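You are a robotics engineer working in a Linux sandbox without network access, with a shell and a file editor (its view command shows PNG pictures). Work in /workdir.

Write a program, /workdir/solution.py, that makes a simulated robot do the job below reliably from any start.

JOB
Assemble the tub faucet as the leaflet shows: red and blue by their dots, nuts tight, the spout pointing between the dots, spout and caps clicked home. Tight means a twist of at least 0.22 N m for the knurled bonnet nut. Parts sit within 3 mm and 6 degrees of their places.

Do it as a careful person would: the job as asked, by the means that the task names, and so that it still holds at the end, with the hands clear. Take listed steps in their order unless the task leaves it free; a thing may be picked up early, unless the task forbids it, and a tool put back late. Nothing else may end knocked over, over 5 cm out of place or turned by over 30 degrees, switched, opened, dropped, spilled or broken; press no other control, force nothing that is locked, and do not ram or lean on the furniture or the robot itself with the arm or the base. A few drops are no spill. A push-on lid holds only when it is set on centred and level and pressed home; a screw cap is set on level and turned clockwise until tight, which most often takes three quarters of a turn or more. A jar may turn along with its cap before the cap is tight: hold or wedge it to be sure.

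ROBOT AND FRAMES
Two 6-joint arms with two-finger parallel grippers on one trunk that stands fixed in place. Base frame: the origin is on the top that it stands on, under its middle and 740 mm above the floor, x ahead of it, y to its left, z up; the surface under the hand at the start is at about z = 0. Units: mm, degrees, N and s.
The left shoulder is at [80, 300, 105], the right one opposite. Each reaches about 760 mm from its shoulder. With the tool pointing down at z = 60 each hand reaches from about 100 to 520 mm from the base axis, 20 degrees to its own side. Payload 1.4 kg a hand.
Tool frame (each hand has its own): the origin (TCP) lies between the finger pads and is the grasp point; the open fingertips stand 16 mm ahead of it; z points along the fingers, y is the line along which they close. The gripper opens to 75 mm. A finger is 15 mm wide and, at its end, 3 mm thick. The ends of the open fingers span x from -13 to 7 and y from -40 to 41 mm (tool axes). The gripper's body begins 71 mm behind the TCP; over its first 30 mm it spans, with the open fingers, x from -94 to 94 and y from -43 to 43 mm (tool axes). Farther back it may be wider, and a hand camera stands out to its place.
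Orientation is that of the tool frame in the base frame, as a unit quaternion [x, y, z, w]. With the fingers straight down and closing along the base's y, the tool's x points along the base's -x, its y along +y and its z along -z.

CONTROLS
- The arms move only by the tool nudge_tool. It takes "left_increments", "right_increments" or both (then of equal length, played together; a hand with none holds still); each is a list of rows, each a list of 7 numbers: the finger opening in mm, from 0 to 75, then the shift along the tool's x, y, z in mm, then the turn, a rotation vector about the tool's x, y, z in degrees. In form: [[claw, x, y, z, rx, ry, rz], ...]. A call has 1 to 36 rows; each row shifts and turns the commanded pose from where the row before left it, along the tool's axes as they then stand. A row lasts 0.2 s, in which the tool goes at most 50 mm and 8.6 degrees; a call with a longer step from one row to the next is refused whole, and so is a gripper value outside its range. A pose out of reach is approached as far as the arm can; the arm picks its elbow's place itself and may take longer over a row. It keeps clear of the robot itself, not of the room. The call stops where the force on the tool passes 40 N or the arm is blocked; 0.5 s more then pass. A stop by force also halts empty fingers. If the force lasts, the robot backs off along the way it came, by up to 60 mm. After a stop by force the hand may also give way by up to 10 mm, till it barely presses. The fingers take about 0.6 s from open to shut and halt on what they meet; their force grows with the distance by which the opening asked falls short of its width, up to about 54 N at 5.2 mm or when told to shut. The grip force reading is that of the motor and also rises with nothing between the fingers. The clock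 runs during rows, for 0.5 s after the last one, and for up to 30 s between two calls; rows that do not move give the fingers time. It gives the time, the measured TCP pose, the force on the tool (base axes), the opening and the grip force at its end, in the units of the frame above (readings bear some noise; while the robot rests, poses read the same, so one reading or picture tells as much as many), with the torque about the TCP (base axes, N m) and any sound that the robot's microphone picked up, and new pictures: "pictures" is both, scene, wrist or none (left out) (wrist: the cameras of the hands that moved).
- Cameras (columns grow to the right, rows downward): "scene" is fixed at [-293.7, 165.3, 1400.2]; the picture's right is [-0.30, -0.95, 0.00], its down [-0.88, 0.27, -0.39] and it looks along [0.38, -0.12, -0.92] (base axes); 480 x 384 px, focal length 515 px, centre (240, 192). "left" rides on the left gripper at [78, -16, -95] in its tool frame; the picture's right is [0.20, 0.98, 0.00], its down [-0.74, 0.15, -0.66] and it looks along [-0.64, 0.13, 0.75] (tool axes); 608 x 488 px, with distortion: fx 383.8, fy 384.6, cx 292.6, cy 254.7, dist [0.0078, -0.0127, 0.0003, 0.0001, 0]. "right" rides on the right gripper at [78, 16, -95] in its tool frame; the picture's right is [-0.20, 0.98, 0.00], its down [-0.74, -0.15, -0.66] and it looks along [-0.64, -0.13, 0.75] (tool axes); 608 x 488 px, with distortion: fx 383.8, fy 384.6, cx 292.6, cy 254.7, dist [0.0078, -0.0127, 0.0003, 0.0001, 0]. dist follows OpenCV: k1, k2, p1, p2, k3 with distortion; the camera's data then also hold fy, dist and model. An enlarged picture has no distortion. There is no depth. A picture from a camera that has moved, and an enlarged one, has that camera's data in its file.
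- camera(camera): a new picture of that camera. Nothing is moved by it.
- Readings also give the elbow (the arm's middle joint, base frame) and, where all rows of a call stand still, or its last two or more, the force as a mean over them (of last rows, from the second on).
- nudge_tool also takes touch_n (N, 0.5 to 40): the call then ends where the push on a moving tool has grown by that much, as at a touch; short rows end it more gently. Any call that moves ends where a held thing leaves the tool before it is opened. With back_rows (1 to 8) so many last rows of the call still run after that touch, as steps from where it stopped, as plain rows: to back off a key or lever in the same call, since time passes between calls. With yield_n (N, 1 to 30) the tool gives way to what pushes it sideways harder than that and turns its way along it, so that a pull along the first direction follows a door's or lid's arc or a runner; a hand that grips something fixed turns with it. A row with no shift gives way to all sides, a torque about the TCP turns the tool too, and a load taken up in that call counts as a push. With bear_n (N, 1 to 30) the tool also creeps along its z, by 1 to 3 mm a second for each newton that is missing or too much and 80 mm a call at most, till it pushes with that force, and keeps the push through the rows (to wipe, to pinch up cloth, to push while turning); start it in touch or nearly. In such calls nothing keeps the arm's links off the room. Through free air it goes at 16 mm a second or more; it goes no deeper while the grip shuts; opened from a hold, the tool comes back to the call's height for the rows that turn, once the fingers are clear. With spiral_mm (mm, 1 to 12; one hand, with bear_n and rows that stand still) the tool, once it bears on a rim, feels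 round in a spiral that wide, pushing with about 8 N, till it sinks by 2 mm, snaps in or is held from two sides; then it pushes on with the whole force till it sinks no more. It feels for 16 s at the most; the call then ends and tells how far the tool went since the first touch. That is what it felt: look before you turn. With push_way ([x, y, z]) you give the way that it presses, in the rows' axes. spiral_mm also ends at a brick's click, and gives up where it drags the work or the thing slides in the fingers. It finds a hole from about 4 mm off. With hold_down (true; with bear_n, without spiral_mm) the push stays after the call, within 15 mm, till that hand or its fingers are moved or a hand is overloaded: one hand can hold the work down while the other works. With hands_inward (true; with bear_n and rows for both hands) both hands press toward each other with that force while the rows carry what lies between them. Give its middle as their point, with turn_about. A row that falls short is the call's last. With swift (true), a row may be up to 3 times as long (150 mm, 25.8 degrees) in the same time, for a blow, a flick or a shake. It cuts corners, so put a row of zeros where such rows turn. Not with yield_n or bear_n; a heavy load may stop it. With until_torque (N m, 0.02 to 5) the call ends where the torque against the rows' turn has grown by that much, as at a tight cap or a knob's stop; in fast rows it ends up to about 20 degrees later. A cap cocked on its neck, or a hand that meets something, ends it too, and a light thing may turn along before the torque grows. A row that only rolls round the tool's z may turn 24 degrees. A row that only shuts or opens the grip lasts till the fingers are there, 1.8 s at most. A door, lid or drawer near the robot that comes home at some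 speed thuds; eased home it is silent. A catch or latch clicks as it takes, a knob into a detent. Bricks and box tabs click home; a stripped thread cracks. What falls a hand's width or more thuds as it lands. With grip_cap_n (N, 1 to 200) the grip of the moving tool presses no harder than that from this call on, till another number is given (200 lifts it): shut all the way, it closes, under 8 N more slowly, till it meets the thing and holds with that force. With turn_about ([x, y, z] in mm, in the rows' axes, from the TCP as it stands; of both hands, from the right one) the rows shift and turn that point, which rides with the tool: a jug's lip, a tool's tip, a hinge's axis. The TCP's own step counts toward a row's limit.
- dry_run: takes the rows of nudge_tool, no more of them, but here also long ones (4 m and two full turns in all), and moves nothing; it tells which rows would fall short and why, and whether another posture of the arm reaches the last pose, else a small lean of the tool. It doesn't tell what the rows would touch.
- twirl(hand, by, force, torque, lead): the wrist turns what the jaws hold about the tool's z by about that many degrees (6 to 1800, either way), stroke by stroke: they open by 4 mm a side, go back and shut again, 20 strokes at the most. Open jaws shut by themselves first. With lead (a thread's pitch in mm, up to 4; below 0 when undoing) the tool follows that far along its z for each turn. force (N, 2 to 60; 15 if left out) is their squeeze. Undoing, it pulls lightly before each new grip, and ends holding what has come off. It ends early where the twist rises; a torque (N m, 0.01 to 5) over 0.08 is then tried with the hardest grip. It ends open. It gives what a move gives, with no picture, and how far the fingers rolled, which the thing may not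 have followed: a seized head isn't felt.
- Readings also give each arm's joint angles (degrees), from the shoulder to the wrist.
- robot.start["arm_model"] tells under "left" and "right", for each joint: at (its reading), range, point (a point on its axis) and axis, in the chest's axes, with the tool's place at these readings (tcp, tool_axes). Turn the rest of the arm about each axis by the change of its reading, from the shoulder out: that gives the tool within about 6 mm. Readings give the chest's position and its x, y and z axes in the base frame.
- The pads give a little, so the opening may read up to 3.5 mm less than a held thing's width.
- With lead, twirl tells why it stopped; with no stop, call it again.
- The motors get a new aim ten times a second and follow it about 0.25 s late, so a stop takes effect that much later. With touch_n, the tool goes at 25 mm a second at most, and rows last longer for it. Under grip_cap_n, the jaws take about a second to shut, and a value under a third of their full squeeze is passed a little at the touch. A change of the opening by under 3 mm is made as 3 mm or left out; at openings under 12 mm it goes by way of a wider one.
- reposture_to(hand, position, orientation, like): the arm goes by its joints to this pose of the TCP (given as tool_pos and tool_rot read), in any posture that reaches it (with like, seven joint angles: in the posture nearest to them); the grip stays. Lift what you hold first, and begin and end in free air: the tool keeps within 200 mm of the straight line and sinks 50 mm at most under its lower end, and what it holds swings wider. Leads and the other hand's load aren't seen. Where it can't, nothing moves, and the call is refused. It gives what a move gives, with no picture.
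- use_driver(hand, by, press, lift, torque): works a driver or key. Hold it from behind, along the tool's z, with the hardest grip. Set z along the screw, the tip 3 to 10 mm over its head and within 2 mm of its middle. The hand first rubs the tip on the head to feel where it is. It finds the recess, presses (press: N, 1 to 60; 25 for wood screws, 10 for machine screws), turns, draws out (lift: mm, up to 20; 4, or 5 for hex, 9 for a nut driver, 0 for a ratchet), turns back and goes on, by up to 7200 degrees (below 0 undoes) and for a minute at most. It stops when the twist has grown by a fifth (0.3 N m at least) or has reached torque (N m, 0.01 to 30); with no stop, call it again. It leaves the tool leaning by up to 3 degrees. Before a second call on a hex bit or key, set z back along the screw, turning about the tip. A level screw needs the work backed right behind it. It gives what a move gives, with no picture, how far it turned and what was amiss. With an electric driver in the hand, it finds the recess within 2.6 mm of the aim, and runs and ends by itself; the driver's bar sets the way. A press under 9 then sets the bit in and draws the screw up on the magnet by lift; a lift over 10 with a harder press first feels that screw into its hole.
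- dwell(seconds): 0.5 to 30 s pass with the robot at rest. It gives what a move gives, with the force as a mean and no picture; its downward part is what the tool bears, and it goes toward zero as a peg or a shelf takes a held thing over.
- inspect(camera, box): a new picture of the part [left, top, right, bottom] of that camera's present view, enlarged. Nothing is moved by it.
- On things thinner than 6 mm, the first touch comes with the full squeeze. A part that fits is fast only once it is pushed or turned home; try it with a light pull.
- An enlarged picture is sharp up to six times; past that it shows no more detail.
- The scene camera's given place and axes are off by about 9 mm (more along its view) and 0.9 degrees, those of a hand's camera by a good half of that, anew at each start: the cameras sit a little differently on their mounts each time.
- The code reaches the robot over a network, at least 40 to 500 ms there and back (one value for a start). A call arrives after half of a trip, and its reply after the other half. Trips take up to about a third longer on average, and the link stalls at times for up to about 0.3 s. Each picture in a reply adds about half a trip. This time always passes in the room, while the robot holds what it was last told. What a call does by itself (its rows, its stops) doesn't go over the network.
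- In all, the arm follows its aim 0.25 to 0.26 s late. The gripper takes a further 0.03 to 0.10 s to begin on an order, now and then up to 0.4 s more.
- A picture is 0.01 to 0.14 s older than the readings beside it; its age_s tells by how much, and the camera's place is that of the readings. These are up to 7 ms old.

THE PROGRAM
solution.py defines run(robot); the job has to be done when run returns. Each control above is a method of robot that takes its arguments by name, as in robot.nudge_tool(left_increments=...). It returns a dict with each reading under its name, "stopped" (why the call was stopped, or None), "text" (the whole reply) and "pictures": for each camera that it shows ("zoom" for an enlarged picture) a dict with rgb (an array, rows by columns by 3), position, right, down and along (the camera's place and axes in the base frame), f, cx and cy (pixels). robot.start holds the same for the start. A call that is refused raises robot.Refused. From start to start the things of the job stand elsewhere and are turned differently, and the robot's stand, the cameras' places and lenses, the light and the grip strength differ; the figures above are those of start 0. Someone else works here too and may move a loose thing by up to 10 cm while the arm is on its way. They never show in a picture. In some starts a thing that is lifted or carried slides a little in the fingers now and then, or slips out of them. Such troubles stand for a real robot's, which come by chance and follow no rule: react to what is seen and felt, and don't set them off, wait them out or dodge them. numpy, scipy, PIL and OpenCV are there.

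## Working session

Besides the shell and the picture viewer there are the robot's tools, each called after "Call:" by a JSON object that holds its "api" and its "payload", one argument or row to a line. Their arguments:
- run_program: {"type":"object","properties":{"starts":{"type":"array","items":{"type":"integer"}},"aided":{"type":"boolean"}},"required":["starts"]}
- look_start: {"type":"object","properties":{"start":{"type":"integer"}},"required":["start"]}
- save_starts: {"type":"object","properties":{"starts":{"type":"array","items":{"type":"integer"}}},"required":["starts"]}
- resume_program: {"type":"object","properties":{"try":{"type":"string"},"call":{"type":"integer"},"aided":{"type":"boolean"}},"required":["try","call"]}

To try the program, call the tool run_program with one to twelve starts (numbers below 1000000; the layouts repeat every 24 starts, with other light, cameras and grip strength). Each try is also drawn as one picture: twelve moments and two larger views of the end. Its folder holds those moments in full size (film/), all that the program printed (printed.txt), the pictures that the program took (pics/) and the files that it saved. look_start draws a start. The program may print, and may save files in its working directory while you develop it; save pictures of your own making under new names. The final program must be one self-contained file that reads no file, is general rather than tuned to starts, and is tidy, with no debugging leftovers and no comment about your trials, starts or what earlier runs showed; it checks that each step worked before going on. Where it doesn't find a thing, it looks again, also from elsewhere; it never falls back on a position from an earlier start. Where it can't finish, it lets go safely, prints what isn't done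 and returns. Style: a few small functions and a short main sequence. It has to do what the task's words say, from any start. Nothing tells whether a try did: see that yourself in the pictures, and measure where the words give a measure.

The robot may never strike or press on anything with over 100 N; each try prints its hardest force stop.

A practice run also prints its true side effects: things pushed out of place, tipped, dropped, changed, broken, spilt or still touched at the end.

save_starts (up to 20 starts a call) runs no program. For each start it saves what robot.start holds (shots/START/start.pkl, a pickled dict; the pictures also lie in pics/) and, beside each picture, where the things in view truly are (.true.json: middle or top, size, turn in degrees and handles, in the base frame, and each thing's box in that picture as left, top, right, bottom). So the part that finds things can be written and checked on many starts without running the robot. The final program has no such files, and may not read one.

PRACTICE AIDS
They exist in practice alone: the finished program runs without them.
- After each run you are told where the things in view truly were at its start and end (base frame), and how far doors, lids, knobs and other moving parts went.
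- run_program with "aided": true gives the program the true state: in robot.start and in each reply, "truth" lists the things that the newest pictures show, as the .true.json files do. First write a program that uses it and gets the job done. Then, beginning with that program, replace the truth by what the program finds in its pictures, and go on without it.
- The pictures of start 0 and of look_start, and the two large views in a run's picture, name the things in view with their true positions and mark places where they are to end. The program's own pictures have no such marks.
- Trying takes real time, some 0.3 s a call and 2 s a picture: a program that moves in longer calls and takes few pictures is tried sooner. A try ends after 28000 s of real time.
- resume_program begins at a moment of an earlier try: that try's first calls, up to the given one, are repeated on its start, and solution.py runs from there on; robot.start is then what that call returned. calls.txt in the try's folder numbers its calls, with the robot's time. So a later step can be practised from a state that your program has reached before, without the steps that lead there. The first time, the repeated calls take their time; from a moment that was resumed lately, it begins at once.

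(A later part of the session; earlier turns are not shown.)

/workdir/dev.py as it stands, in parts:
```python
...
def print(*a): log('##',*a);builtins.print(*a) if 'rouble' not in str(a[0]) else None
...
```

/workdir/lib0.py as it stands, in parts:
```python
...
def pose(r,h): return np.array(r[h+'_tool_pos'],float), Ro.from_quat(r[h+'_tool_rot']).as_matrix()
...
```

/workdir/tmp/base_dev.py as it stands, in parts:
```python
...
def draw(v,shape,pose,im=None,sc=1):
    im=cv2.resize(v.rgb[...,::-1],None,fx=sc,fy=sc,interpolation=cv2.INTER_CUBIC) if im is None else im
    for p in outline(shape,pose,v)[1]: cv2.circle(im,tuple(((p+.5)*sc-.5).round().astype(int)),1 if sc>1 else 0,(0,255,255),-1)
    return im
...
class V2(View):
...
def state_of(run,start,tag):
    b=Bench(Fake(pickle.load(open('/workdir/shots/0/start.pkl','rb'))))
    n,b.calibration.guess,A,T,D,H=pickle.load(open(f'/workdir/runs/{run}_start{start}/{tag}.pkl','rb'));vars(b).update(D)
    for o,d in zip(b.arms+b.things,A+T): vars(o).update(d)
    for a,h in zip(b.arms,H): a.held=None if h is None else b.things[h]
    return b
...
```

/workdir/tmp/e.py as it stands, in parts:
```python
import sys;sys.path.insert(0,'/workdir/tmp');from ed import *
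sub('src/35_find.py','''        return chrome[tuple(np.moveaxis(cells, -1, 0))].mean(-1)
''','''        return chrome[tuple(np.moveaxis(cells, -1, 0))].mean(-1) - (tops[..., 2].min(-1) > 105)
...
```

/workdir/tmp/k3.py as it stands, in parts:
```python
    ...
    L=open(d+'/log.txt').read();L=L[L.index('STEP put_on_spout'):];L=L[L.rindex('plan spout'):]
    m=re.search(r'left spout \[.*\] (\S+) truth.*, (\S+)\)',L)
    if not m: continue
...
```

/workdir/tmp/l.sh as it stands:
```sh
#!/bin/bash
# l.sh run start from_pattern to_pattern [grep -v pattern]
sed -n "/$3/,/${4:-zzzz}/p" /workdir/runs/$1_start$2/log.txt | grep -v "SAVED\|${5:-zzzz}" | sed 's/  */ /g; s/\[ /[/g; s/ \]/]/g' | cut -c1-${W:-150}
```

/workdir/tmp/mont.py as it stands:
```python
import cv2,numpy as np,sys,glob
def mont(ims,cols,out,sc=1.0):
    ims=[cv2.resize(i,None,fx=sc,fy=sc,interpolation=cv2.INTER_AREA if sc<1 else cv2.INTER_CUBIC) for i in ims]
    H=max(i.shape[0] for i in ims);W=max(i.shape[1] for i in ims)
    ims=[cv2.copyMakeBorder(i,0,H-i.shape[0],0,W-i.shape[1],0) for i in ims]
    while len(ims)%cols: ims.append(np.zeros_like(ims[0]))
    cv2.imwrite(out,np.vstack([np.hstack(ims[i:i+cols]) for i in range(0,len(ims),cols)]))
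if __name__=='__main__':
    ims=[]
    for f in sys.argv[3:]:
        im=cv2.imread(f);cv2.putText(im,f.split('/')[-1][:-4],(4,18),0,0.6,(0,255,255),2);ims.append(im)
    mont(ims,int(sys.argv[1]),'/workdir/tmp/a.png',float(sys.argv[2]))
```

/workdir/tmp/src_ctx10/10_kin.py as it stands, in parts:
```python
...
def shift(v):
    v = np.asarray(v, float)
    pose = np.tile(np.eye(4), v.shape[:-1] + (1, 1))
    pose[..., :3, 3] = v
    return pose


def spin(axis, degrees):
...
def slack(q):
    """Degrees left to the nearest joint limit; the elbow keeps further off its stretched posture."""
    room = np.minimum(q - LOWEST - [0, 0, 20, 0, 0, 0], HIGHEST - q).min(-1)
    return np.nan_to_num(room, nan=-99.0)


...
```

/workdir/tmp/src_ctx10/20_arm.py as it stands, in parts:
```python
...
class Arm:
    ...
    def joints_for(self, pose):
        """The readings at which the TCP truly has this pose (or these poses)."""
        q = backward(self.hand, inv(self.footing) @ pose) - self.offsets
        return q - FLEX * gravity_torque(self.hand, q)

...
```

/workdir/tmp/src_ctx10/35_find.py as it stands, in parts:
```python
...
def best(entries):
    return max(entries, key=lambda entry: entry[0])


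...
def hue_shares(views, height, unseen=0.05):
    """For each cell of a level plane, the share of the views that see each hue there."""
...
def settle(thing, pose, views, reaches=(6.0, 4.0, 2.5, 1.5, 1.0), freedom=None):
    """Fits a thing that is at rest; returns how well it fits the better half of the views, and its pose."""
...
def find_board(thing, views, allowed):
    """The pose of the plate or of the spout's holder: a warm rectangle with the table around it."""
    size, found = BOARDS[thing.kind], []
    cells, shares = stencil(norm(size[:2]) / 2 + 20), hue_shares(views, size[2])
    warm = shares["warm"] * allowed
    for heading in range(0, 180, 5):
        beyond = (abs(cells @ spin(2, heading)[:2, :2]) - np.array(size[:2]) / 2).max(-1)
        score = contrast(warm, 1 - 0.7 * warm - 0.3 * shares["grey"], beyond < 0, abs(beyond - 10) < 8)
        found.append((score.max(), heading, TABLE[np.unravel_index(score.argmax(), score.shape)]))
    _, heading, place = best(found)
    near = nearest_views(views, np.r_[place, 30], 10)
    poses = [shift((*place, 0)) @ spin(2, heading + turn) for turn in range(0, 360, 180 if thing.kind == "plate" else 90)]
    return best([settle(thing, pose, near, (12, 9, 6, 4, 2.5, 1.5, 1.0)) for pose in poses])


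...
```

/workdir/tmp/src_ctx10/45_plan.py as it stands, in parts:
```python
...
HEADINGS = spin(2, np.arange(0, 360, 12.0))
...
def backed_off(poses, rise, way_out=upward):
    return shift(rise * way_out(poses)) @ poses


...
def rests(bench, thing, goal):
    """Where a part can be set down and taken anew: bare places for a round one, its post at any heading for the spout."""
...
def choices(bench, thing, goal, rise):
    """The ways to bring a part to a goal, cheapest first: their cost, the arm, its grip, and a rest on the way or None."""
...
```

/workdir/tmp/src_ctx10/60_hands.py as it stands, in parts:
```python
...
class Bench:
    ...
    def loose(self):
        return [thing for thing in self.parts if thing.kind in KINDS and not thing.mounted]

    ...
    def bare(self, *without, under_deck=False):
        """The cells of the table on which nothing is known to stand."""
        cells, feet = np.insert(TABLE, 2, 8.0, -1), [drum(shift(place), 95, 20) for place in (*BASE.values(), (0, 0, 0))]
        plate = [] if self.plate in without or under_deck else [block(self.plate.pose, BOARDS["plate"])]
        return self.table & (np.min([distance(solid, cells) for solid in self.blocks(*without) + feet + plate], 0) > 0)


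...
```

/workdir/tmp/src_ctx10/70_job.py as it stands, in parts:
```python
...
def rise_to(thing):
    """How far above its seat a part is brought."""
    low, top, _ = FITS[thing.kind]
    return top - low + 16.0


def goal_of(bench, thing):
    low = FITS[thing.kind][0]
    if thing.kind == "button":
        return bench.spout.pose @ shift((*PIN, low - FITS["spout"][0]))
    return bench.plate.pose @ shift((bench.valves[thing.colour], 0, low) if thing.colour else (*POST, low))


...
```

```bash
cd /workdir; cat > tmp/m1.py <<'E'
exec(open('/workdir/tmp/base_dev.py').read())
b=state_of('039',4,'put_on_spout');sp=b.spout;a=[x for x in b.arms if x.held][0]
goal=goal_of(b,sp)
print(a.hand,inv(sp.hold))
R=rests(b,sp,goal);print(len(R))
for r in R:
    p=r@inv(sp.hold)
    q=a.joints_for(np.array([backed_off(p,u) for u in (0,8,23,38,45)]))
    y=np.degrees(np.arctan2((inv(goal)@r)[1,0],(inv(goal)@r)[0,0]))
    print(round(y),slack(q),q[3])
b=state_of('039',4,'put_on_flange');sp=b.spout
for x in b.arms: x.q=x.aim=x.parked
C=choices(b,sp,goal,rise_to(sp))
for c in C[:8]: print(round(c[0],1),c[1].hand,c[2][:3,3],c[2][:3,2],None if c[3] is None else np.degrees(np.arctan2((inv(goal)@c[3])[1,0],(inv(goal)@c[3])[0,0])).round())
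E
python3 tmp/m1.py;  W=190 tmp/l.sh 039 71 "STEP put_on_spout" "zzz" "" | head -90
```

```text
left [[ 0.   -1.    0.    0.54]
 [-1.   -0.    0.01 -0.77]
 [-0.01 -0.   -1.   55.57]
 [ 0.    0.    0.    1.  ]]
20
0 [-8.27 -8.28 -8.3  -8.33 -8.34] [-50.46  24.81  68.09  87.54  -0.41 126.33]
12 [ 4.41  4.4   3.43 -0.34 -2.18] [-51.14  26.73  65.25  88.34  -0.31 113.65]
24 [ 8.08  6.19  2.51 -1.35 -3.24] [-51.55  28.95  61.9   89.35  -0.24 101.23]
36 [ 7.11  5.18  1.42 -2.57 -4.54] [-51.7   31.4   58.1   90.57  -0.2   89.09]
48 [ 6.01  4.04  0.18 -3.99 -6.07] [-51.58  34.02  53.93  91.99  -0.19  77.2 ]
120 [ -0.07  -2.46  -7.54 -14.32 -20.31] [-46.97  48.73  28.33 102.32  -0.55   9.8 ]
132 [ -0.24  -2.66  -7.8  -14.84 -20.62] [-45.87  49.37  27.16 102.84  -0.67  -1.09]
144 [ -0.01  -2.4   -7.47 -14.25 -20.18] [-44.76  48.73  28.38 102.25  -0.78 -11.98]
156 [  0.61  -1.73  -6.61 -12.81 -17.02] [-43.69  47.08  31.49 100.81  -0.9  -22.91]
168 [  1.52  -0.73  -5.37 -10.97 -14.29] [-42.68  44.83  35.62  98.97  -1.02 -33.9 ]
180 [  2.64   0.47  -3.93  -9.01 -11.81] [-41.79  42.26  40.21  97.01  -1.13 -45.01]
-168 [ 3.87  1.78 -2.41 -7.09 -9.55] [-41.03  39.55  44.92  95.09  -1.23 -56.25]
-156 [ 5.11  3.09 -0.91 -5.3  -7.53] [-40.46  36.8   49.56  93.3   -1.31 -67.67]
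-144 [ 6.31  4.34  0.48 -3.68 -5.76] [-40.09  34.09  54.02  91.68  -1.37 -79.31]
-132 [ 7.41  5.48  1.73 -2.26 -4.23] [-39.96  31.47  58.18  90.26  -1.42 -91.17]
-120 [ 8.37  6.48  2.81 -1.05 -2.94] [ -40.08   29.02   61.97   89.05   -1.43 -103.3 ]
-48 [-63.05 -63.03 -63.01 -62.99 -62.98] [ -45.78   21.13   73.4    86.1    -0.94 -180.99]
-36 [-47.6  -47.61 -47.63 -47.66 -47.67] [-47.13  21.36  73.05  86.21  -0.8  165.66]
-24 [-34.32 -34.33 -34.36 -34.38 -34.39] [-48.41  22.07  72.04  86.48  -0.66 152.38]
-12 [-21.19 -21.2  -21.23 -21.25 -21.26] [-49.54  23.24  70.37  86.92  -0.53 139.25]
17.2 left [-0.   -0.82 54.33] [ 0.  0. -1.] 12.0
STEP put_on_spout
 plan spout left lean 88.0 at [782. 339. 19.7] relay (array([454.5, 183.]), -12.0)
 [82] settle 0.33 moved [3.9 0.6 -0.2] 0.2 err [4.8 0.7 -0.5] yaw -131.6 -132.0
 lifted [741.9 377.2 114.6] -131.7 1.1 w 39.4 ([738.0, 378.0, 112.0], [50.0, 174.0], 3, -131.0) ([737.0, 377.0, 44.0], [0.0, 87.0], 0, -132.0)
 rest [454.5 183. 56.5] tilt 0.0 tool 89.3
 [105] looked at [438.6 207.9 130.9] ['r287', 'r289', 'r231', 'r226']
 [114] looked at [392.4 279.3 185.9] ['r368', 'r370', 'r291']
 [115] inhand 0.43 [420.3 231.7 159.3] tilt 3.3 tcp in part 107.2 w 39.4 err [-0.7 -1.3 -0.7] true tilt 2 yaw -145.0 -147.0
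 sight [454.5 183. 56.5] moved [0. 0.] aside [-3.9 -0.6] rated [0.18, 0.14, 0.16, 0.14, 0.16]
 [122] enter False depth -0.8 [458.9 183.4 85.5] miss [4.4 0.5 29.] F [-3.2, 1.4, 5.6] -0.09 w 39.4
 [133] looked at [439.3 207.7 120.6] ['r289', 'r291', 'r228', 'r228']
 [141] looked at [394.5 280.2 175.3] ['r369', 'r369', 'r291']
 [142] inhand 0.41 [424.3 232.1 150.1] tilt 0.4 tcp in part 107.6 w 39.4 err [-0.7 -0.9 -0.9] true tilt 1 yaw -148.1 -150.0
 [162] looked at [437.3 208.3 104.4] ['r230', 'r290', 'r291', 'r288']
 [169] looked at [392.7 279.8 160.5] ['r376', 'r290', 'r374']
 [170] inhand 0.41 [423.5 230.6 135.8] tilt 1.2 tcp in part 106.5 w 39.4 err [-1.5 -0.4 0.8] true tilt 1 yaw -147.6 -149.0
 [170] enter True depth 10.6 [453.3 182.9 74.6] miss [0.4 -2.1 18.1] F [-0.4, -0.7, -1.7] -0.06 w 39.4
 left spout [421.7 233.2 116.5] -147.1 truth ([423.0, 233.0, 117.0], [53.0, 180.0], 3, -149.0)
 [183] looked at [426.9 225.2 121.5] ['l294', 'l290', 'l289']
 [189] looked at [426.9 225.2 121.5] ['l291', 'l289', 'l291']
 on_post 0.29 [421.8 234.4 114.7] -147.6 4.0 ([423.0, 233.0, 117.0], [53.0, 180.0], 3, -149.0)
 found spo .29/2 
 plan spout left lean 16.0 at [454.9 182.5 58.9] relay None
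 [193] settle 0.58 moved [2.8 -1.3 -0.9] 0.5 err [1.3 -0.1 -3.2] yaw -147.2 -149.0
 ! 203 nudge_tool ['heard: snap']
 lifted [426.4 229.6 125.8] -147.4 4.2 w 33.6 ([426.0, 230.0, 119.0], [58.0, 181.0], 1, -149.0) ([737.0, 377.0, 44.0], [0.0, 87.0], 0, -132.0)
 [215] looked at [436.2 207.9 94.1] ['r290', 'r229', 'r291', 'r373']
 [225] looked at [387.6 272.9 154.5] ['r372', 'r364', 'r291']
 [226] inhand 0.26 [420. 227.5 124.5] tilt 5.7 tcp in part 53.6 w 33.6 err [-2. -4.5 6.5] true tilt 0 yaw -143.0 -148.0
 sight [454.6 182.9 55.6] moved [0. -0.] aside [-6. -0.7] rated [0.18, 0.18, 0.18, 0.18, 0.2]
 ! 228 nudge_tool ['heard: pop']
 [236] enter True depth -4.2 [453.1 183.2 88.1] miss [-1.5 0.3 32.4] F [-4.5, 2.2, 3.5] -0.06 w 33.6
 left spout [414. 223.7 116.5] -135.1 truth ([428.0, 272.0, 51.0], [-18.0, 119.0], 77, -152.0)
HOME
 [248] looked at [405.4 232.4 156.5] ['l230', 'l289', 'l231']
STEP put_on_button
 plan button left lean 16.0 at [306.6 435.8 0.7] relay None
 [252] settle 0.27 moved [-0.7 -1.7 -0.4] 0.0 err [-1.1 -0.8 -0.2] yaw 0.0 29.0
 [263] inhand 0.69 [294.8 425.5 59.3] tilt 0.5 tcp in part 19.3 w 16.0 err [-0.2 -0.5 0.3] true tilt 0
 [266] inhand 0.69 [404.4 233.6 199.1] tilt 1.6 tcp in part 20.3 w 16.0 err [1.4 0.6 -0.9] true tilt 1
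## trouble: the peg for the button is not seen
 [279] looked at [446. 191.5 45.5] ['l369', 'l369', 'l370']
 [280] inhand 0.64 [289.6 181.2 222.7] tilt 82.8 tcp in part 19.4 w 16.0 err [0.6 0.2 -0.3] true tilt 82
 [284] inhand 0.70 [384.7 232.6 200.8] tilt 0.9 tcp in part 20.2 w 16.0 err [1.7 0.6 -1.2] true tilt 0
 sight [385.4 232.1 168.5] moved [1.5 -0.4] aside [0.6 0.2] rated [0.21, 0.14, 0.14, 0.17, 0.21]
 [295] enter True depth 6.7 [385.3 231.8 170.1] miss [-0.1 -0.3 1.6] F [0.4, 0.2, 1.3] -0.01 w 16.0
 [296] bear 6 [378.4 234.4 154.9] miss [-7.1 2.3 -13.7] F [2.6, 0.2, 1.3] -0.04 w 16.0
## trouble: the button does not go home
 [300] inhand 0.71 [379.8 234.2 201.3] tilt 3.2 tcp in part 20.4 w 16.0 err [1.8 1.2 -1.7] true tilt 3
 rest [190. -100. 0.] tilt 0.0 tool 16.19999999999999
 [302] inhand 0.71 [185.8 -86.2 57.7] tilt 0.2 tcp in part 20.6 w 16.0 err [1.8 -0.2 -2.3] true tilt 1
 left button [189.9 -100.2 8.5] -108.0 truth ([189.0, -99.0, 9.0], [0.0, 17.0], 0, -80.0)
 [314] looked at [189.9 -100.2 0.] ['l293', 'l289', 'l289']
 ! 317 inspect ['3.01 times; it has an f, cx and cy of its own']
 ! 320 inspect ['3.01 times; it has an f, cx and cy of its own']
 ! 324 inspect ['3.01 times; it has an f, cx and cy of its own']
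 ! 328 inspect ['3.01 times; it has an f, cx and cy of its own']
 [328] looked at [189.8 -98.9 8.] ['l290', 'l288', 'l288', 'l291']
 examine 0.75 (array([190. , -98.8, 7.7]), 0.0) truth ([189.0, -99.0, 9.0], [0.0, 17.0], 0, -80.0)
 found but .75/1 
 plan button left lean 16.0 at [190. -98.8 -0.8] relay None
 [331] settle 0.39 moved [0.1 0.1 -0.3] -0.0 err [1.2 0.3 -1.5] yaw -0.3 -80.0
 [342] inhand 0.80 [186.9 -85.1 58.8] tilt 0.3 tcp in part 18.6 w 15.7 err [1.9 -0.1 -1.2] true tilt 0
 [345] inhand 0.74 [382.4 234.6 201.7] tilt 0.6 tcp in part 19.0 w 15.7 err [1.4 1.6 -0.3] true tilt 0
 sight [385.5 232.4 168.5] moved [1.5 -0.] aside [-1.7 2.2] rated [0.21, 0.15, 0.19, 0.15, 0.19]
 [354] enter True depth 5.0 [386.2 232.3 171.7] miss [0.7 -0.1 3.2] F [-0.4, 1.6, 1.0] -0.09 w 15.7
 [355] bear 6 [376.9 234.2 157.3] miss [-8.6 1.7 -12.9] F [3.3, -0.5, 1.3] 0.05 w 15.7
## trouble: the button does not go home
 [364] looked at [430. 197.6 45.5] ['l370', 'l370', 'l372']
 [365] inhand 0.75 [341.8 328.3 230.3] tilt 83.5 tcp in part 18.8 w 15.7 err [0.8 -0.7 -0.7] true tilt 83
 rest [230. -140. 0.] tilt 0.0 tool 17.400000000000006
 [368] inhand 0.81 [226.4 -127.3 57.7] tilt 0.3 tcp in part 19.1 w 15.7 err [1.4 -0.3 -2.3] true tilt 1
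 left button [230. -139.5 8.5] 0.0 truth ([229.0, -139.0, 9.0], [0.0, 17.0], 0, -80.0)
 [380] looked at [230. -139.5 0.] ['l301', 'l288', 'l297']
 ! 383 inspect ['3.01 times; it has an f, cx and cy of its own']
 ! 386 inspect ['3.01 times; it has an f, cx and cy of its own']
 ! 389 inspect ['3.01 times; it has an f, cx and cy of its own']
 ! 392 inspect ['3.01 times; it has an f, cx and cy of its own']
 [392] looked at [230.1 -138.8 7.2] ['l291', 'l290', 'l291', 'l289']
 examine 0.75 (array([230. , -138.6, 7.4]), 0.0) truth ([229.0, -139.0, 9.0], [0.0, 17.0], 0, -80.0)
 found but .75/1 
 plan button left lean 16.0 at [230. -138.6 -1.1] relay None
 [395] settle 0.39 moved [-1.9 -1.9 -0.2] -0.0 err [-0.9 -1.5 -1.8] yaw -178.6 -80.0
 [406] inhand 0.80 [222.8 -127.8 58.] tilt 0.6 tcp in part 19.1 w 15.7 err [2.8 -0.8 -1.] true tilt 0
 [410] inhand 0.73 [381.2 232.8 200.2] tilt 0.9 tcp in part 19.1 w 15.7 err [2.2 0.8 -1.8] true tilt 0
 sight [384.4 232.6 168.5] moved [0.4 0.2] aside [-2.9 0.3] rated [0.21, 0.11, 0.12, 0.19, 0.19]
 [414] enter True depth 5.1 [385.7 232.3 171.5] miss [1.3 -0.3 3.1] F [-0.2, 0.3, 2.4] 0.06 w 15.7
 [415] bear 6 [377.1 235. 158.4] miss [-7.3 2.4 -11.7] F [3.0, -0.3, 1.8] -0.05 w 15.7
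## trouble: the button does not go home
 [419] inhand 0.74 [377.5 233.7 201.5] tilt 3.1 tcp in part 19.1 w 15.7 err [1.5 0.7 -1.5] true tilt 3
```

```bash
cd /workdir; sed -n '195,206p;226,238p' runs/039_start71/calls.txt | cut -c1-330; cat src/20_arm.py
```

```text
195 546.9 s nudge_tool
196 548.4 s nudge_tool
197 549.9 s nudge_tool
198 551.4 s nudge_tool
199 552.9 s nudge_tool
200 554.4 s nudge_tool
201 555.3 s reposture_to
202 556.8 s nudge_tool
203 559.3 s nudge_tool
204 561.5 s nudge_tool
205 561.7 s camera
206 565.2 s nudge_tool
226 639.1 s nudge_tool
227 643.8 s nudge_tool
228 645.4 s nudge_tool
229 646.9 s nudge_tool
230 648.3 s nudge_tool
231 649.8 s nudge_tool
232 651.3 s nudge_tool
233 652.8 s nudge_tool
234 653.8 s reposture_to
235 655.3 s nudge_tool
236 656.8 s nudge_tool
237 658.3 s nudge_tool
238 659.8 s nudge_tool
# ---------------------------------------------------------------- the arms

PLAY = np.array([0.165, 0.04, 0.03, 0.065, 0.07, 0.1])  # degrees by which a link trails its motor
FLEX = np.array([0.0, 0.05, 0.05, 0.3, 0.68, 0.45])  # degrees that a link gives for each N m
WEIGHTS = ((2, 14.4, (0, 0, -132)), (3, 9.6, (10, 0, -125)), (4, 8.5, (0, 0, -5)), (6, 8.8, (-39, 0, -76)))
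FINGER = ((7, 0, 16), (7, 3, 16), (-3, 0, 16), (-3, 3, 16), (-45, 0, -30), (-45, 16, -30), (7, 0, -60), (7, 30, -55), (-45, 30, -55))
FIST = np.array([(-8, 0, -15, 30), (-50, 0, -62, 48), (-44, 0, -115, 42), (30, 0, -120, 22), (82, 0, -105, 34)], float)
MIDDLE = {"left": np.array([340.0, 285, 100]), "right": np.array([340.0, -285, 100])}
WORKSPACE = np.array(list(itertools.product((-80.0, 80), (-120, 120), (-50, 50))))
SPOKES = unit(np.array([way for way in itertools.product((-1.0, 0, 1), repeat=3) if any(way)]))
PARKED = np.array([-32.0, -32, 92, 75, 0, 0])
PER_CALL = 36


class Trouble(Exception):
    """A step did not work out."""


class Short(Trouble):
    """The arm has left out part of a move, so as to keep clear of the robot itself."""


def gravity_torque(hand, q, weights=WEIGHTS):
    frames, torque = chain(hand, q), np.zeros(np.shape(q))
    for link, weight, place in weights:
        centre = (frames[link] @ shift(place))[..., :3, 3]
        for k in range(1, link):
            axis, lever = frames[k][..., :3, LINKS[k][0]], centre - frames[k][..., :3, 3]
            torque[..., k] -= weight / 1000 * (axis[..., 0] * lever[..., 1] - axis[..., 1] * lever[..., 0])
    return torque


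class Arm:
    """One arm: its readings, its last aim, and how its hand and camera truly lie."""

    def __init__(self, robot, hand):
        self.robot, self.hand, self.parked = robot, hand, PARKED * MIRROR[hand]
        self.opening, self.held, self.other, self.barred = 75.0, None, None, []
        self.note(robot.start)
        self.aim = self.q
        self.given_mount = inv(forward(hand, self.q)) @ picture_pose(robot.start["pictures"][hand])
        self.adjust(np.zeros(17))

    def note(self, reply):
        self.reply = reply
        place = np.array(reply[self.hand + "_tool_pos"], float)
        pose = shift(place)
        pose[:3, :3] = Rotation.from_quat(reply[self.hand + "_tool_rot"]).as_matrix()
        q = (np.delete(reply[self.hand + "_joint angles"], 2) - [0, 0, 0, 0, 90, 0]) * MIRROR[self.hand]
        now = forward(self.hand, q)
        miss = np.r_[place - now[:3, 3], Rotation.from_matrix(pose[:3, :3] @ now[:3, :3].T).as_rotvec()]
        trust = np.array([15.0, 15, 15, 1300, 1300, 1300])
        slopes = np.radians(jacobian(self.hand, q, place)) * trust[:, None]
        self.q = q + np.linalg.solve(slopes.T @ slopes + 30 ** 2 * np.eye(6), slopes.T @ (miss * trust))
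        self.width, self.force = reply[self.hand + "_width"], norm(reply[self.hand + "_wrist_force"])
        self.torque = reply[self.hand + "_wrist_torque"][2]
        if self.held and self.held.kind in CLICKING and ("snap" in reply["text"] or "click" in reply["text"]):
            self.held.clicked = True

    def adjust(self, values):
        """Takes offsets of five joints, of the camera's mount and of the footing.

        The readings are set up to be right on the whole, which gives most of the footing."""
        self.offsets = np.r_[0, values[:5]]
        self.mount = shift(values[5:8]) @ self.given_mount @ twist(np.r_[0, 0, 0, values[8:11]])
        q = backward(self.hand, shift(MIDDLE[self.hand] + WORKSPACE) @ spin(1, 180))
        true = forward(self.hand, q + self.offsets + FLEX * gravity_torque(self.hand, q))[:, :3, 3]
        turn = Rotation.align_vectors(WORKSPACE, true - true.mean(0))[0].as_rotvec(degrees=True)
        self.footing = shift(MIDDLE[self.hand]) @ twist(values[11:] + np.r_[0, 0, 0, turn]) @ shift(-true.mean(0))

    def bent(self, q):
        """The readings q of this moment, with the joints' play and the links' sag."""
        return q + FLEX * gravity_torque(self.hand, q) - PLAY * np.clip((self.aim - q) / 0.3, -1, 1)

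    def pose_at(self, angles):
        return self.footing @ forward(self.hand, angles + self.offsets)

    def tcp(self):
        return self.pose_at(self.bent(self.q))

    def joints_for(self, pose):
        """The readings at which the TCP truly has this pose (or these poses)."""
        q = backward(self.hand, inv(self.footing) @ pose) - self.offsets
        return q - FLEX * gravity_torque(self.hand, q)

    def holds_spout(self):
        return self.held is not None and self.held.kind == "spout"

    def body(self):
        """Balls along the arm from its foot to its wrist, as rows of a place and a radius."""
        joints = [frame[:3, 3] for frame in chain(self.hand, self.q)[:5]]
        return np.insert(np.vstack([np.linspace(a, b, 8)[1:] for a, b in zip(joints, joints[1:])]), 3, 36.0, 1)

    def fist(self):
        """Balls round the hand."""
        return np.c_[apply(self.tcp(), FIST[:, :3]), FIST[:, 3]]

    def rows(self, path):
        poses = forward(self.hand, np.array([self.aim] + list(path)))
        return [[float(self.opening)] + step.tolist() for step in step_between(poses[:-1], poses[1:])]

    def count(self, start, end, speed=1.0):
        """How many rows the way between two postures takes."""
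        poses = forward(self.hand, np.linspace(start, end, 9))
        steps = step_between(poses[:-1], poses[1:])
        longest = max(norm(steps[:, :3], axis=1).max() / 48, norm(steps[:, 3:], axis=1).max() / 8.3)
        return max(1, int(np.ceil(8 * longest / speed)))

    def through(self, postures, speed=1.0):
        path, start = [], self.aim
        for end in postures:
            path += list(np.linspace(start, end, self.count(start, end, speed) + 1)[1:])
            start = end
        return path

    def reaches(self, start, pose, margin):
        """Asks whether the arm gets from one pose to another, and a margin beyond, without meeting the robot itself."""
        first, last, *beyond = self.joints_for(np.array([start, pose, *shift(np.vstack([np.eye(3), -np.eye(3)]) * margin) @ pose]))
        ends = [self.aim, np.r_[first[0], -10, 80, 75, 0, first[5]], first, last]
        path = np.vstack([np.linspace(a, b, 8)[1:] for a, b in zip(ends, ends[1:])] + [q for q in beyond if slack(q) > -15])
        rows = self.rows(np.clip(path, LOWEST + 0.1, HIGHEST - 0.1))
        return "every row is in reach" in self.robot.dry_run(**{self.hand + "_increments": rows})["text"]

    def resync(self, q=None):
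        """Gives the arm an absolute aim, so that later rows start from a known one."""
        q = self.q if q is None else q
        pose = forward(self.hand, q)
        self.note(self.robot.reposture_to(hand=self.hand, position=pose[:3, 3].tolist(),
                                          orientation=Rotation.from_matrix(pose[:3, :3]).as_quat().tolist()))
        self.aim = q

    def view(self, picture):
        """A picture of this hand's camera, with the place where the camera truly was."""
        q = backward(self.hand, picture_pose(picture) @ inv(self.given_mount))
        return View(picture, self, self.bent(q))


def play(paths, **options):
    """Plays equally long joint paths of one or both arms; returns the last reply."""
    length = len(next(iter(paths.values())))
    for first in range(0, length, PER_CALL):
        parts = {arm: np.clip(path[first:first + PER_CALL], LOWEST + 0.1, HIGHEST - 0.1) for arm, path in paths.items()}
        rows = {arm.hand + "_increments": arm.rows(part) for arm, part in parts.items()}
        reply = next(iter(paths)).robot.nudge_tool(**rows, **(options if first + PER_CALL >= length else {}))
        for arm, part in parts.items():
            arm.note(reply)
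            arm.aim = part[-1]
        if reply["stopped"] or "out of reach" in reply["text"]:
            for arm in parts:
                arm.barred += [] if reply["stopped"] else [arm.aim]
                arm.resync()
            raise Trouble(f"a move was stopped ({reply['stopped']})") if reply["stopped"] else Short("a move fell short")
    return reply


class View:
    """A picture without distortion, and its camera."""

    def __init__(self, picture, arm, bent):
        self.arm, self.bent = arm, bent
        self.lens = np.array([[picture["f"], 0, picture["cx"] - 0.5],
                              [0, picture.get("fy", picture["f"]), picture["cy"] - 0.5], [0, 0, 1]])
        self.rgb = np.ascontiguousarray(picture["rgb"], np.uint8)
        if "dist" in picture:
            self.rgb = cv2.undistort(self.rgb, self.lens, np.array(picture["dist"], float))
        self.width, self.load = arm.width, arm.held and apply(arm.held.hold, arm.held.shape[:, :3])
        self.body = np.vstack([(0, 0, 25, 42), arm.body(), arm.other.body(), arm.other.fist()])
        self.place()

    def place(self):
        self.tcp = self.arm.pose_at(self.bent)
        self.pose = self.tcp @ self.arm.mount
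        self.eye = self.pose[:3, 3]
        self.room = hand_mask(self)

    def project(self, points):
        seen = (np.asarray(points, float) - self.eye) @ self.pose[:3, :3] @ self.lens.T
        return seen[..., :2] / np.maximum(seen[..., 2:], 1.0)

    def rays(self, pixels):
        return unit(np.insert(np.asarray(pixels, float), 2, 1.0, -1) @ inv(self.lens).T @ self.pose[:3, :3].T)

    def on_level(self, pixels, z):
        rays = self.rays(pixels)
        return self.eye + rays * (z - self.eye[2]) / np.minimum(rays[..., 2:], -1e-3)

    def sample(self, pixels):
        return cv2.remap(self.rgb, np.asarray(pixels, np.float32), None, cv2.INTER_LINEAR).astype(np.float32)

    def shows(self, pixels):
        """True for pixels in the picture that the hand itself does not hide."""
        column, row = np.moveaxis(np.clip(pixels, 0, np.array(self.room.shape[::-1]) - 1).astype(int), -1, 0)
        return self.room[row, column]


def hand_mask(view, margin=5, loaded=True):
    """True for the pixels that are not hidden by the robot, nor by what its hand holds."""
    mask = np.pad(np.ones(np.array(view.rgb.shape[:2]) - 2, np.uint8), 1)
    finger = np.array(FINGER) + [0, view.width / 2, 0]
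    parts = [finger, finger * [1, -1, 1], list(itertools.product((-94, 7), (-50, 50), (-62, -80)))]
    hulls = [apply(view.tcp, corners) for corners in parts + ([view.load] if loaded and view.load is not None else [])]
    hulls += [ball[:3] + ball[3] * SPOKES for ball in view.body if (ball[:3] - view.eye) @ view.pose[:3, 2] > ball[3] + 10]
    for points in hulls:
        cv2.fillConvexPoly(mask, cv2.convexHull(view.project(points).round().astype(np.int32)), 0)
    return cv2.erode(mask, np.ones((2 * margin + 1,) * 2, np.uint8)) > 0
```

```bash
cd /workdir; for s in 104 0 1 20 23 71 76 6 21; do echo "== $s"; W=200 tmp/l.sh 039 $s "STEP put_on_spout" "HOME" "bear" | grep "on_post\|inhand\|left spout\|plan\|settle\|enter F" | sed 's/inhand \(....\).*yaw/h \1/; s/left spout \[[^]]*\]/L/; s/truth.*,//; s/on_post \([0-9.]*\) \[[^]]*\]/P \1/; s/(\[.*,//; s/settle \(....\).*yaw/s \1/; s/^ *\[[0-9]*\]//; s/plan spout//; s/at \[.*relay//; s/array//; s/enter False.*/MISS/' | tr '\n' '|'; echo; done
```

```text
== 104
 s 0.30 -139.7 -140.0| L -102.7  -103.0)| P 0.31 -103.3 4.6  -103.0)|  left lean 52.0  ( -156.0)| s 0.39 -103.1 -103.0| h 0.41 -118.5 -119.0| h 0.48 -120.1 -119.0| L -117.9  -115.0)| P 0.33 -115.4 5.0  -115.0)|  left lean 0.0  None| s 0.48 -115.1 -115.0| h 0.53 37.0 37.0| h 0.50 41.0 41.0| L 38.1  38.0)|
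== 0
  left lean 8.0  ( 120.0)| s 0.46 -95.8 -96.0| h 0.38 121.9 122.0| h 0.37 121.5 123.0| L 121.5  122.0)| P 0.45 121.8 3.9  122.0)|  left lean 8.0  None| s 0.47 121.4 122.0| h 0.39 2.3 2.0| h 0.44 -0.3 0.0| L 1.5  2.0)|
== 1
  left lean 0.0  None| s 0.49 -71.8 -71.0| h 0.44 96.1 96.0| h 0.48 96.1 95.0| L 95.8  95.0)|
== 20
  right lean 52.0  None| s 0.42 -89.9 -90.0| h 0.38 -93.6 -95.0| h 0.36 -96.8 -98.0| L -95.3  -97.0)|
== 23
 s 0.20 -144.2 -132.0| L -111.9  -107.0)| P 0.41 -106.7 4.3  -107.0)|  left lean 52.0  ( 24.0)| s 0.37 -106.6 -107.0| h 0.42 -109.7 -111.0| h 0.40 -113.1 -114.0| L -110.9  -109.0)| P 0.28 -107.1 4.0  -109.0)|  left lean 16.0  None| s 0.57 -107.2 -109.0| h 0.42 -135.6 -136.0| h 0.41 -137.6 -137.0| L -134.9  -134.0)|
== 71
  left lean 88.0  ( -12.0)| s 0.33 -131.6 -132.0| h 0.43 -145.0 -147.0| MISS| h 0.41 -148.1 -150.0| h 0.41 -147.6 -149.0| L -147.1  -149.0)| P 0.29 -147.6 4.0  -149.0)|  left lean 16.0  None| s 0.58 -147.2 -149.0| h 0.26 -143.0 -148.0| L -135.1  -152.0)|
== 76
  left lean 0.0  ( 12.0)| s 0.56 -69.7 -70.0| h 0.44 104.5 104.0| MISS| h 0.37 104.5 105.0| h 0.35 105.0 105.0| L 104.3  104.0)| P 0.3 103.6 3.4  104.0)|  right lean 24.0  None| s 0.44 103.3 104.0| h 0.38 92.6 93.0| h 0.34 91.6 92.0| L 92.3  93.0)|
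== 6
  left lean 16.0  ( -120.0)| s 0.62 -64.6 -64.0| h 0.48 -28.6 -29.0| h 0.40 -29.2 -29.0| L -29.4  -29.0)| P 0.3 -29.0 3.6  -29.0)|  left lean 8.0  None| s 0.51 -28.6 -29.0| h 0.42 90.9 91.0| h 0.38 91.9 92.0| L 90.6  90.0)|
== 21
  left lean 8.0  ( -120.0)| s 0.58 -100.5 -100.0| h 0.47 -65.5 -65.0| h 0.46 -66.9 -68.0| L -66.7  -67.0)| P 0.43 -66.4 4.5  -67.0)|  left lean 8.0  None| s 0.63 -66.5 -67.0| h 0.44 53.7 52.0| h 0.45 53.9 53.0| L 53.3  53.0)|
```

```bash
cd /workdir; W=220 tmp/l.sh 039 23 "STEP find" "STEP put_on_flange" "!"; W=220 tmp/l.sh 039 71 "STEP find" "STEP put_on_flange" "!"; grep -h "settle.*yaw" runs/03[0367]_start*/log.txt >/dev/null; for d in runs/03[03679]_start*; do echo -n "${d#runs/} "; sed -n '/STEP put_on_spout/,$p' $d/log.txt | grep -m1 "settle" | sed 's/.*settle \(....\).*yaw/\1/' | awk '{printf "%s %.1f | ", $1, $2-$3}'; done
```

```text
STEP find_things
 found car .26/4 car .30/1 nut .45/1 nut .40/1 cov .35/0 cov .34/1 kno .33/1 kno .21/1 cap .37/1 cap .41/1 fla .30/1 spo .24/13 but .14/1 hol .14 pla .46/1 
 [22] looked at [720.5 362. 95.8] ['l291', 'l291', 'l289']
 [49] looked at [125.7 134.4 9.8] ['r291', 'r293']
 [54] looked at [305.7 434.6 10.2] ['l290', 'l288']
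 found car .40/1 car .33/1 nut .46/1 nut .43/1 cov .32/0 cov .40/0 kno .20/0 kno .37/1 cap .40/1 cap .40/1 fla .37/1 spo .14/14 but .16/1 hol .14/24 pla .47/1 
STEP put_on_flange
STEP find_things
 found car .26/2 car .46/3 nut .53/1 nut .53/1 cov .46/1 cov .33/0 kno .33/1 kno .28/2 cap .45/1 cap .45/1 fla .42/2 spo .14/23 but .23/3 hol .15 pla .55/1 
 [22] looked at [719.5 363.1 95.4] ['l292', 'l288', 'l292']
 [50] looked at [308.5 437.2 10.3] ['l290', 'l290']
 found car .49/2 car .43/0 nut .53/1 nut .53/1 cov .38/0 cov .33/0 kno .31/1 kno .31/2 cap .45/1 cap .44/1 fla .36/0 spo .43/1 but .25/1 hol .44/1 pla .47/1 
STEP put_on_flange
030_start39 0.69 -0.2 | 030_start40 0.72 0.3 | 030_start41 0.69 -0.7 | 030_start42 030_start43 0.62 0.5 | 030_start44 0.43 -0.1 | 030_start45 0.53 1.3 | 030_start46 0.57 -0.8 | 030_start80 0.42 -0.1 | 033_start48 0.59 0.0 | 033_start49 0.46 -0.4 | 033_start50 0.73 -0.1 | 033_start51 0.59 0.4 | 033_start52 0.71 -0.2 | 033_start53 0.62 -0.6 | 033_start54 0.67 -0.6 | 033_start55 0.65 0.6 | 033_start57 0.63 0.7 | 033_start58 0.57 0.1 | 036_start59 0.60 -0.5 | 036_start60 0.66 0.4 | 036_start61 0.56 -0.2 | 036_start62 0.53 -0.1 | 036_start63 0.55 0.0 | 036_start64 0.70 0.5 | 036_start65 0.72 -0.3 | 036_start66 0.37 -0.2 | 036_start67 0.67 -0.1 | 036_start68 0.45 0.1 | 037_start104 0.29 0.0 | 037_start69 0.62 -0.4 | 037_start70 0.51 0.3 | 037_start71 0.32 0.6 | 037_start72 0.67 0.0 | 037_start73 0.42 -1.1 | 037_start74 037_start75 0.67 0.3 | 037_start76 0.66 0.2 | 037_start77 0.61 -0.3 | 039_start0 0.46 0.2 | 039_start1 0.49 -0.8 | 039_start104 0.30 0.3 | 039_start20 0.42 0.1 | 039_start21 0.58 -0.5 | 039_start23 0.20 -12.2 | 039_start4 0.36 -0.2 | 039_start6 0.62 -0.6 | 039_start71 0.33 0.4 | 039_start76 0.56 0.3 | 
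```

```bash
cd /workdir; cat > tmp/m2.py <<'E'
exec(open('/workdir/tmp/base_dev.py').read())
b=state_of('039',23,'find_things')
V=[V2(f) for f in sorted(glob.glob('/workdir/runs/039_start23/views/0022_look*'))]
print(b.holder.pose[:3,3],np.degrees(np.arctan2(b.holder.pose[1,0],b.holder.pose[0,0])))
H0=b.holder.pose
al=b.bare(b.holder,b.spout,*b.loose())
r,p=find_board(b.holder,V,al);print(r,p[:3,3],np.degrees(np.arctan2(p[1,0],p[0,0])))
sh=hue_shares(V,20)
im=np.uint8(np.stack([al*100,sh['warm']*255,b.table*100],-1))
cv2.imwrite('/workdir/tmp/a.png',np.vstack([np.hstack([draw(v,b.holder.shape,H0) for v in V[:2]]),np.hstack([draw(V[2],b.holder.shape,H0),cv2.resize(im,(608,488))])]))
E
python3 tmp/m2.py
```

```text
[720.54 362.01   0.81] -134.42303770599176
0.09424789173630725 [723.63 363.87   0.15] -135.36897179531272
```

View /workdir/tmp/a.png

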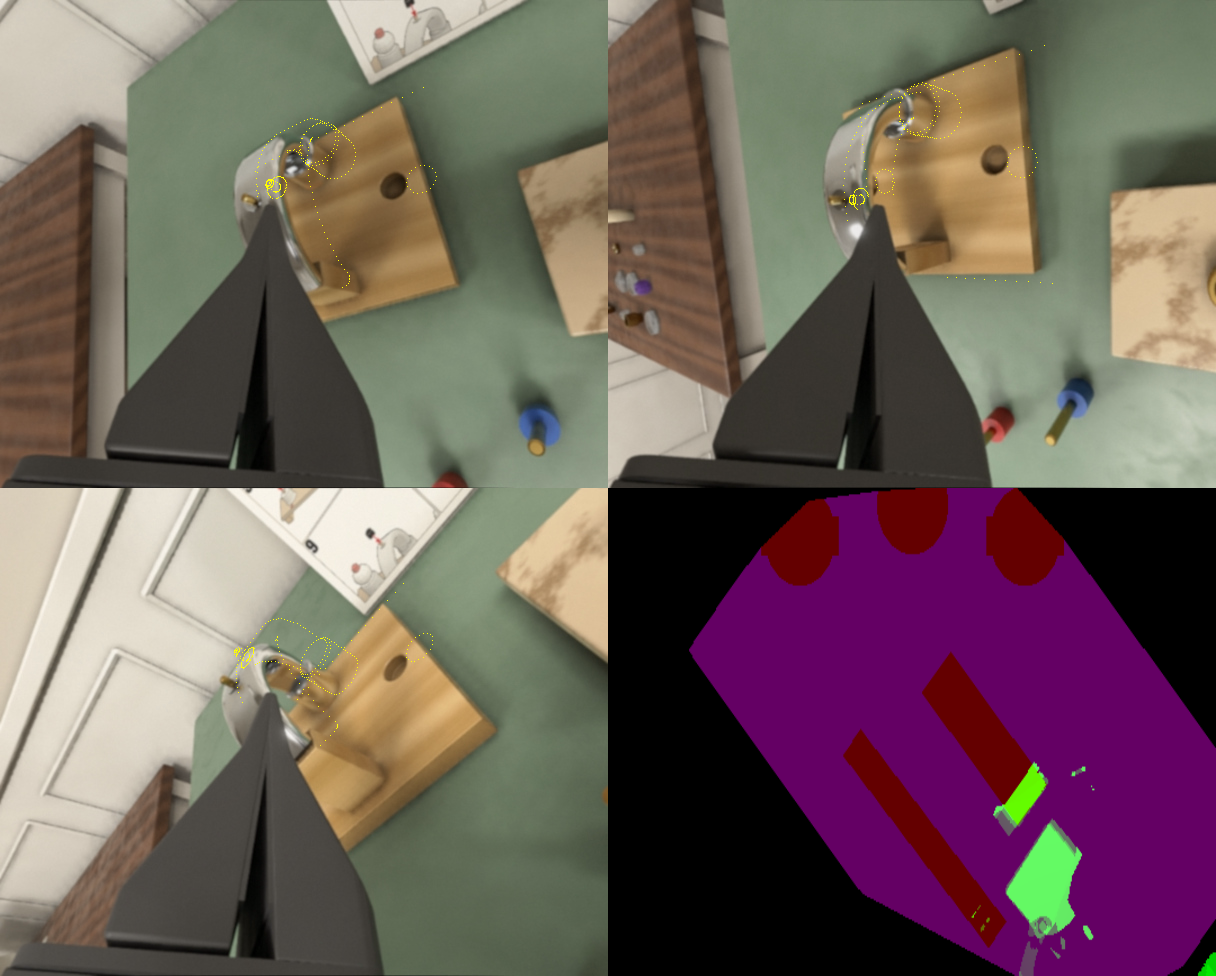

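```bash
cd /workdir; python3 - <<'E'
import sys;sys.path.insert(0,'/workdir/tmp');from ed import *
sub('src/35_find.py',"""    poses = [shift((*place, 0)) @ spin(2, heading + turn) for turn in range(0, 360, 180 if thing.kind == "plate" else 90)]
    return best([settle(thing, pose, near, (12, 9, 6, 4, 2.5, 1.5, 1.0)) for pose in poses])
""","""    poses = shift((*place, 0)) @ spin(2, heading + np.arange(0, 360, 180 if thing.kind == "plate" else 90))
    for asides in ([np.zeros(3)], [np.zeros(3), *20 * HEADINGS[::5, :3, 0], *40 * HEADINGS[::3, :3, 0]]):
        fitted = best([settle(thing, shift(aside) @ pose, near, (12, 9, 6, 4, 2.5, 1.5, 1.0)) for aside in asides for pose in poses])
        if fitted[0] > 0.28:
            break
    return fitted
""")
E
time python3 tmp/m2.py; grep -h "found.*hol" runs/03[03679]_start*/log.txt | sed 's/.*hol/hol/' | tr '\n' ' '
```

```text
[720.54 362.01   0.81] -134.42303770599176
0.2595822722077099 [736.11 379.26  -0.81] -130.41125644102732
hol .45/2 pla .51/2  hol .45/1 pla .51/1  hol .45/0 pla .48/0  hol .40/1 pla .42/1  hol .24/1 pla .52/1  hol .35/1 pla .45/0  hol .46/0 pla .55/1  hol .44/0 pla .52/0  hol .34/3 pla .44/2  hol .40/2 pla .44/1  hol .41/1 pla .51/2  hol .43/1 pla .47/2  hol .37/2 pla .52/2  hol .38/2 pla .53/1  hol .35/2 pla .48/3  hol .42/1 pla .43/1  hol .21/25 pla .43/1  hol .41/2 pla .44/1  hol .41/0 pla .51/0  hol .44/1 pla .50/0  hol .43/1 pla .55/1  hol .42/1 pla .56/0  hol .31/2 pla .40/2  hol .37/2 pla .46/2  hol .33/1 pla .54/1  hol .41/1 pla .51/0  hol .43/0 pla .55/1  hol .43/0 pla .55/1  hol .26/5 pla .44/2  hol .38/2 pla .47/1  hol .39/1 pla .53/1  hol .43/2 pla .49/1  hol .38/0 pla .50/0  hol .44/1 pla .48/1  hol .43/1 pla .51/1  hol .43/1 pla .51/1  hol .47/1 pla .53/1  hol .47/0 pla .51/0  hol .30/3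 pla .41/1  hol .40/1 pla .45/0  hol .42/2 pla .49/2  hol .38/2 pla .49/2  hol .39/1 pla .44/2  hol .41/1 pla .49/1  hol .44/2 pla .48/2  hol .47/2 pla .49/1  hol .44/1 pla .50/1  hol .42/1 pla .50/1  hol .38/2 pla .48/1  hol .40/2 pla .46/1  hol .35/1 pla .53/1  hol .41/0 pla .55/1  hol .43/1 pla .55/2  hol .42/1 pla .54/0  hol .38/3 pla .48/2  hol .42/2 pla .43/2  hol .44/1 pla .49/3  hol .45/1 pla .46/2  hol .26/7 pla .42/2  hol .40/1 pla .44/1  hol .41/1 pla .55/2  hol .40/1 pla .55/1  hol .36/2 pla .56/1  hol .45/2 pla .55/1  hol .15 pla .56/2  hol .44/1 pla .52/1  hol .44/1 pla .53/1  hol .46/1 pla .53/0  hol .36/3 pla .54/1  hol .39/0 pla .51/1  hol .33/2 pla .45/2  hol .39/1 pla .50/1  hol .44/1 pla .55/1  hol .45/1 pla .55/0  hol .40/1 pla .50/1  hol .44/0 pla .50/1  hol .31/5 pla .36/2  hol .38/3 pla .38/2  hol .42/1 pla .51/0  hol .44/1 pla .49/0  hol .40/1 pla .57/1  hol .46/0 pla .55/1  hol .42/4 pla .43/1  hol .41/1 pla .44/1  hol .37/1 pla .51/3  hol .38/1 pla .46/2  hol .41/1 pla .57/1  hol .47/1 pla .55/1  hol .14 pla .46/1  hol .14/24 pla .47/1  hol .39/1 pla .52/0  hol .42/1 pla .53/1  hol .37/1 pla .53/1  hol .39/1 pla .51/0  hol .15 pla .55/1  hol .44/1 pla .47/1  hol .38/2 pla .49/1  hol .42/0 pla .50/1  
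real	0m4.600s
user	0m4.367s
sys	0m0.081s
```

```bash
cd /workdir; sed -n 50,100p src/10_kin.py; sed -n '/^def route/,$p' src/40_room.py
```

```text
    return np.asarray(points, float) @ np.swapaxes(pose[..., :3, :3], -1, -2) + (
        pose[:3, 3] if pose.ndim == 2 else pose[..., None, :3, 3])


def chain(hand, q):
    """The frames at the six joints and at the TCP."""
    frames = [shift(BASE[hand]) + np.zeros(np.shape(q)[:-1] + (4, 4))]
    for k, (axis, link) in enumerate(LINKS):
        frames.append(frames[-1] @ spin(axis, q[..., k]) @ shift(link))
    return frames


def forward(hand, q):
    return chain(hand, q)[-1]


def jacobian(hand, q, point):
    """How a point on the hand shifts (mm) and the hand turns (radians) for each radian of each joint."""
    frames = chain(hand, q)
    axes = np.array([frame[:3, axis] for frame, (axis, _) in zip(frames, LINKS)])
    return np.vstack([np.cross(axes, point - np.array(frames)[:6, :3, 3]).T, axes.T])


def backward(hand, pose):
    """The joint angles that give a TCP pose; NaN well beyond the arm's length."""
    wrist = (pose @ shift(-np.array(LINKS[5][1])))[..., :3, 3] - BASE[hand]
    swing = np.degrees(np.arctan2(wrist[..., 1], wrist[..., 0]))
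    turned = spin(2, -swing) @ pose
    slope = np.arctan2(turned[..., 0, 2], turned[..., 2, 2]) % (2 * np.pi)
    out = np.hypot(wrist[..., 0], wrist[..., 1]) - 20 - 74 * np.sin(slope)
    high = wrist[..., 2] - 105 - 74 * np.cos(slope)
    upper, fore = 264.0, np.hypot(60, 245)
    cosine = (out ** 2 + high ** 2 - upper ** 2 - fore ** 2) / (2 * upper * fore)
    bend = np.arccos(np.where(abs(cosine) < 1.08, np.clip(cosine, -1, 0.998), np.nan))
    shoulder = np.arctan2(out, high) - np.arctan2(fore * np.sin(bend), upper + fore * np.cos(bend))
    elbow = bend + np.arctan2(60, 245)
    rest = [shoulder, elbow, slope - shoulder - elbow, -np.arcsin(np.clip(turned[..., 1, 2], -1, 1)),
            np.arctan2(turned[..., 1, 0], turned[..., 1, 1])]
    return np.stack([swing] + [np.degrees(a) for a in rest], -1)


def slack(q):
    """Degrees left to the nearest joint limit; the elbow keeps further off its stretched posture."""
    room = np.minimum(q - LOWEST - [0, 0, 20, 0, 0, 0], HIGHEST - q).min(-1)
    return np.nan_to_num(room, nan=-99.0)


def picture_pose(picture):
    pose = shift(picture["position"])
    pose[:3, :3] = Rotation.from_matrix(np.array([picture[k] for k in ("right", "down", "along")]).T).as_matrix()
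    return pose
def route(arm, goal, balls, blocks):
    """Postures by way of which the arm gets to a goal; it keeps the further off things the further it is from both ends."""
    ends = np.array([arm.q, goal])
    room, places = clearance(arm, ends, balls, blocks) - 2.5, forward(arm.hand, ends)[:, :3, 3]
    own = min(elbow_room(arm, ends, arm.opening).min() - 3, 12)

    def free(q):
        away = norm(forward(arm.hand, q)[:, None, :3, 3] - places, axis=2)
        gaps = clearance(arm, q, balls, blocks, floor=np.clip(2 * growth * (away.min(1, keepdims=True) - 70), 0, 60))
        wanted = np.minimum((room + growth * np.maximum(away - grace, 0)).min(1), margin)
        return (gaps > wanted) & (elbow_room(arm, q, arm.opening) > own)

    def passable(start, end):
        return free(np.linspace(start, end, 3 * arm.count(start, end) + 4)).all()

    for margin, growth, grace in ((24, 0.25, 0), (20, 0.25, 55), (10, 0.1, 90), (3, 0.05, 120)):
        if passable(*ends):
            return [goal]
        nodes = np.vstack([escape(arm, end, balls, blocks) for end in ends if grace] + [stopovers(arm, ends)])
        way = shortest(np.vstack([ends, nodes[free(nodes)][:60 + grace // 3]]), passable)
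        if way:
            return way
    arm.barred.append(goal)
    raise Trouble(f"the {arm.hand} arm finds no free way")
```

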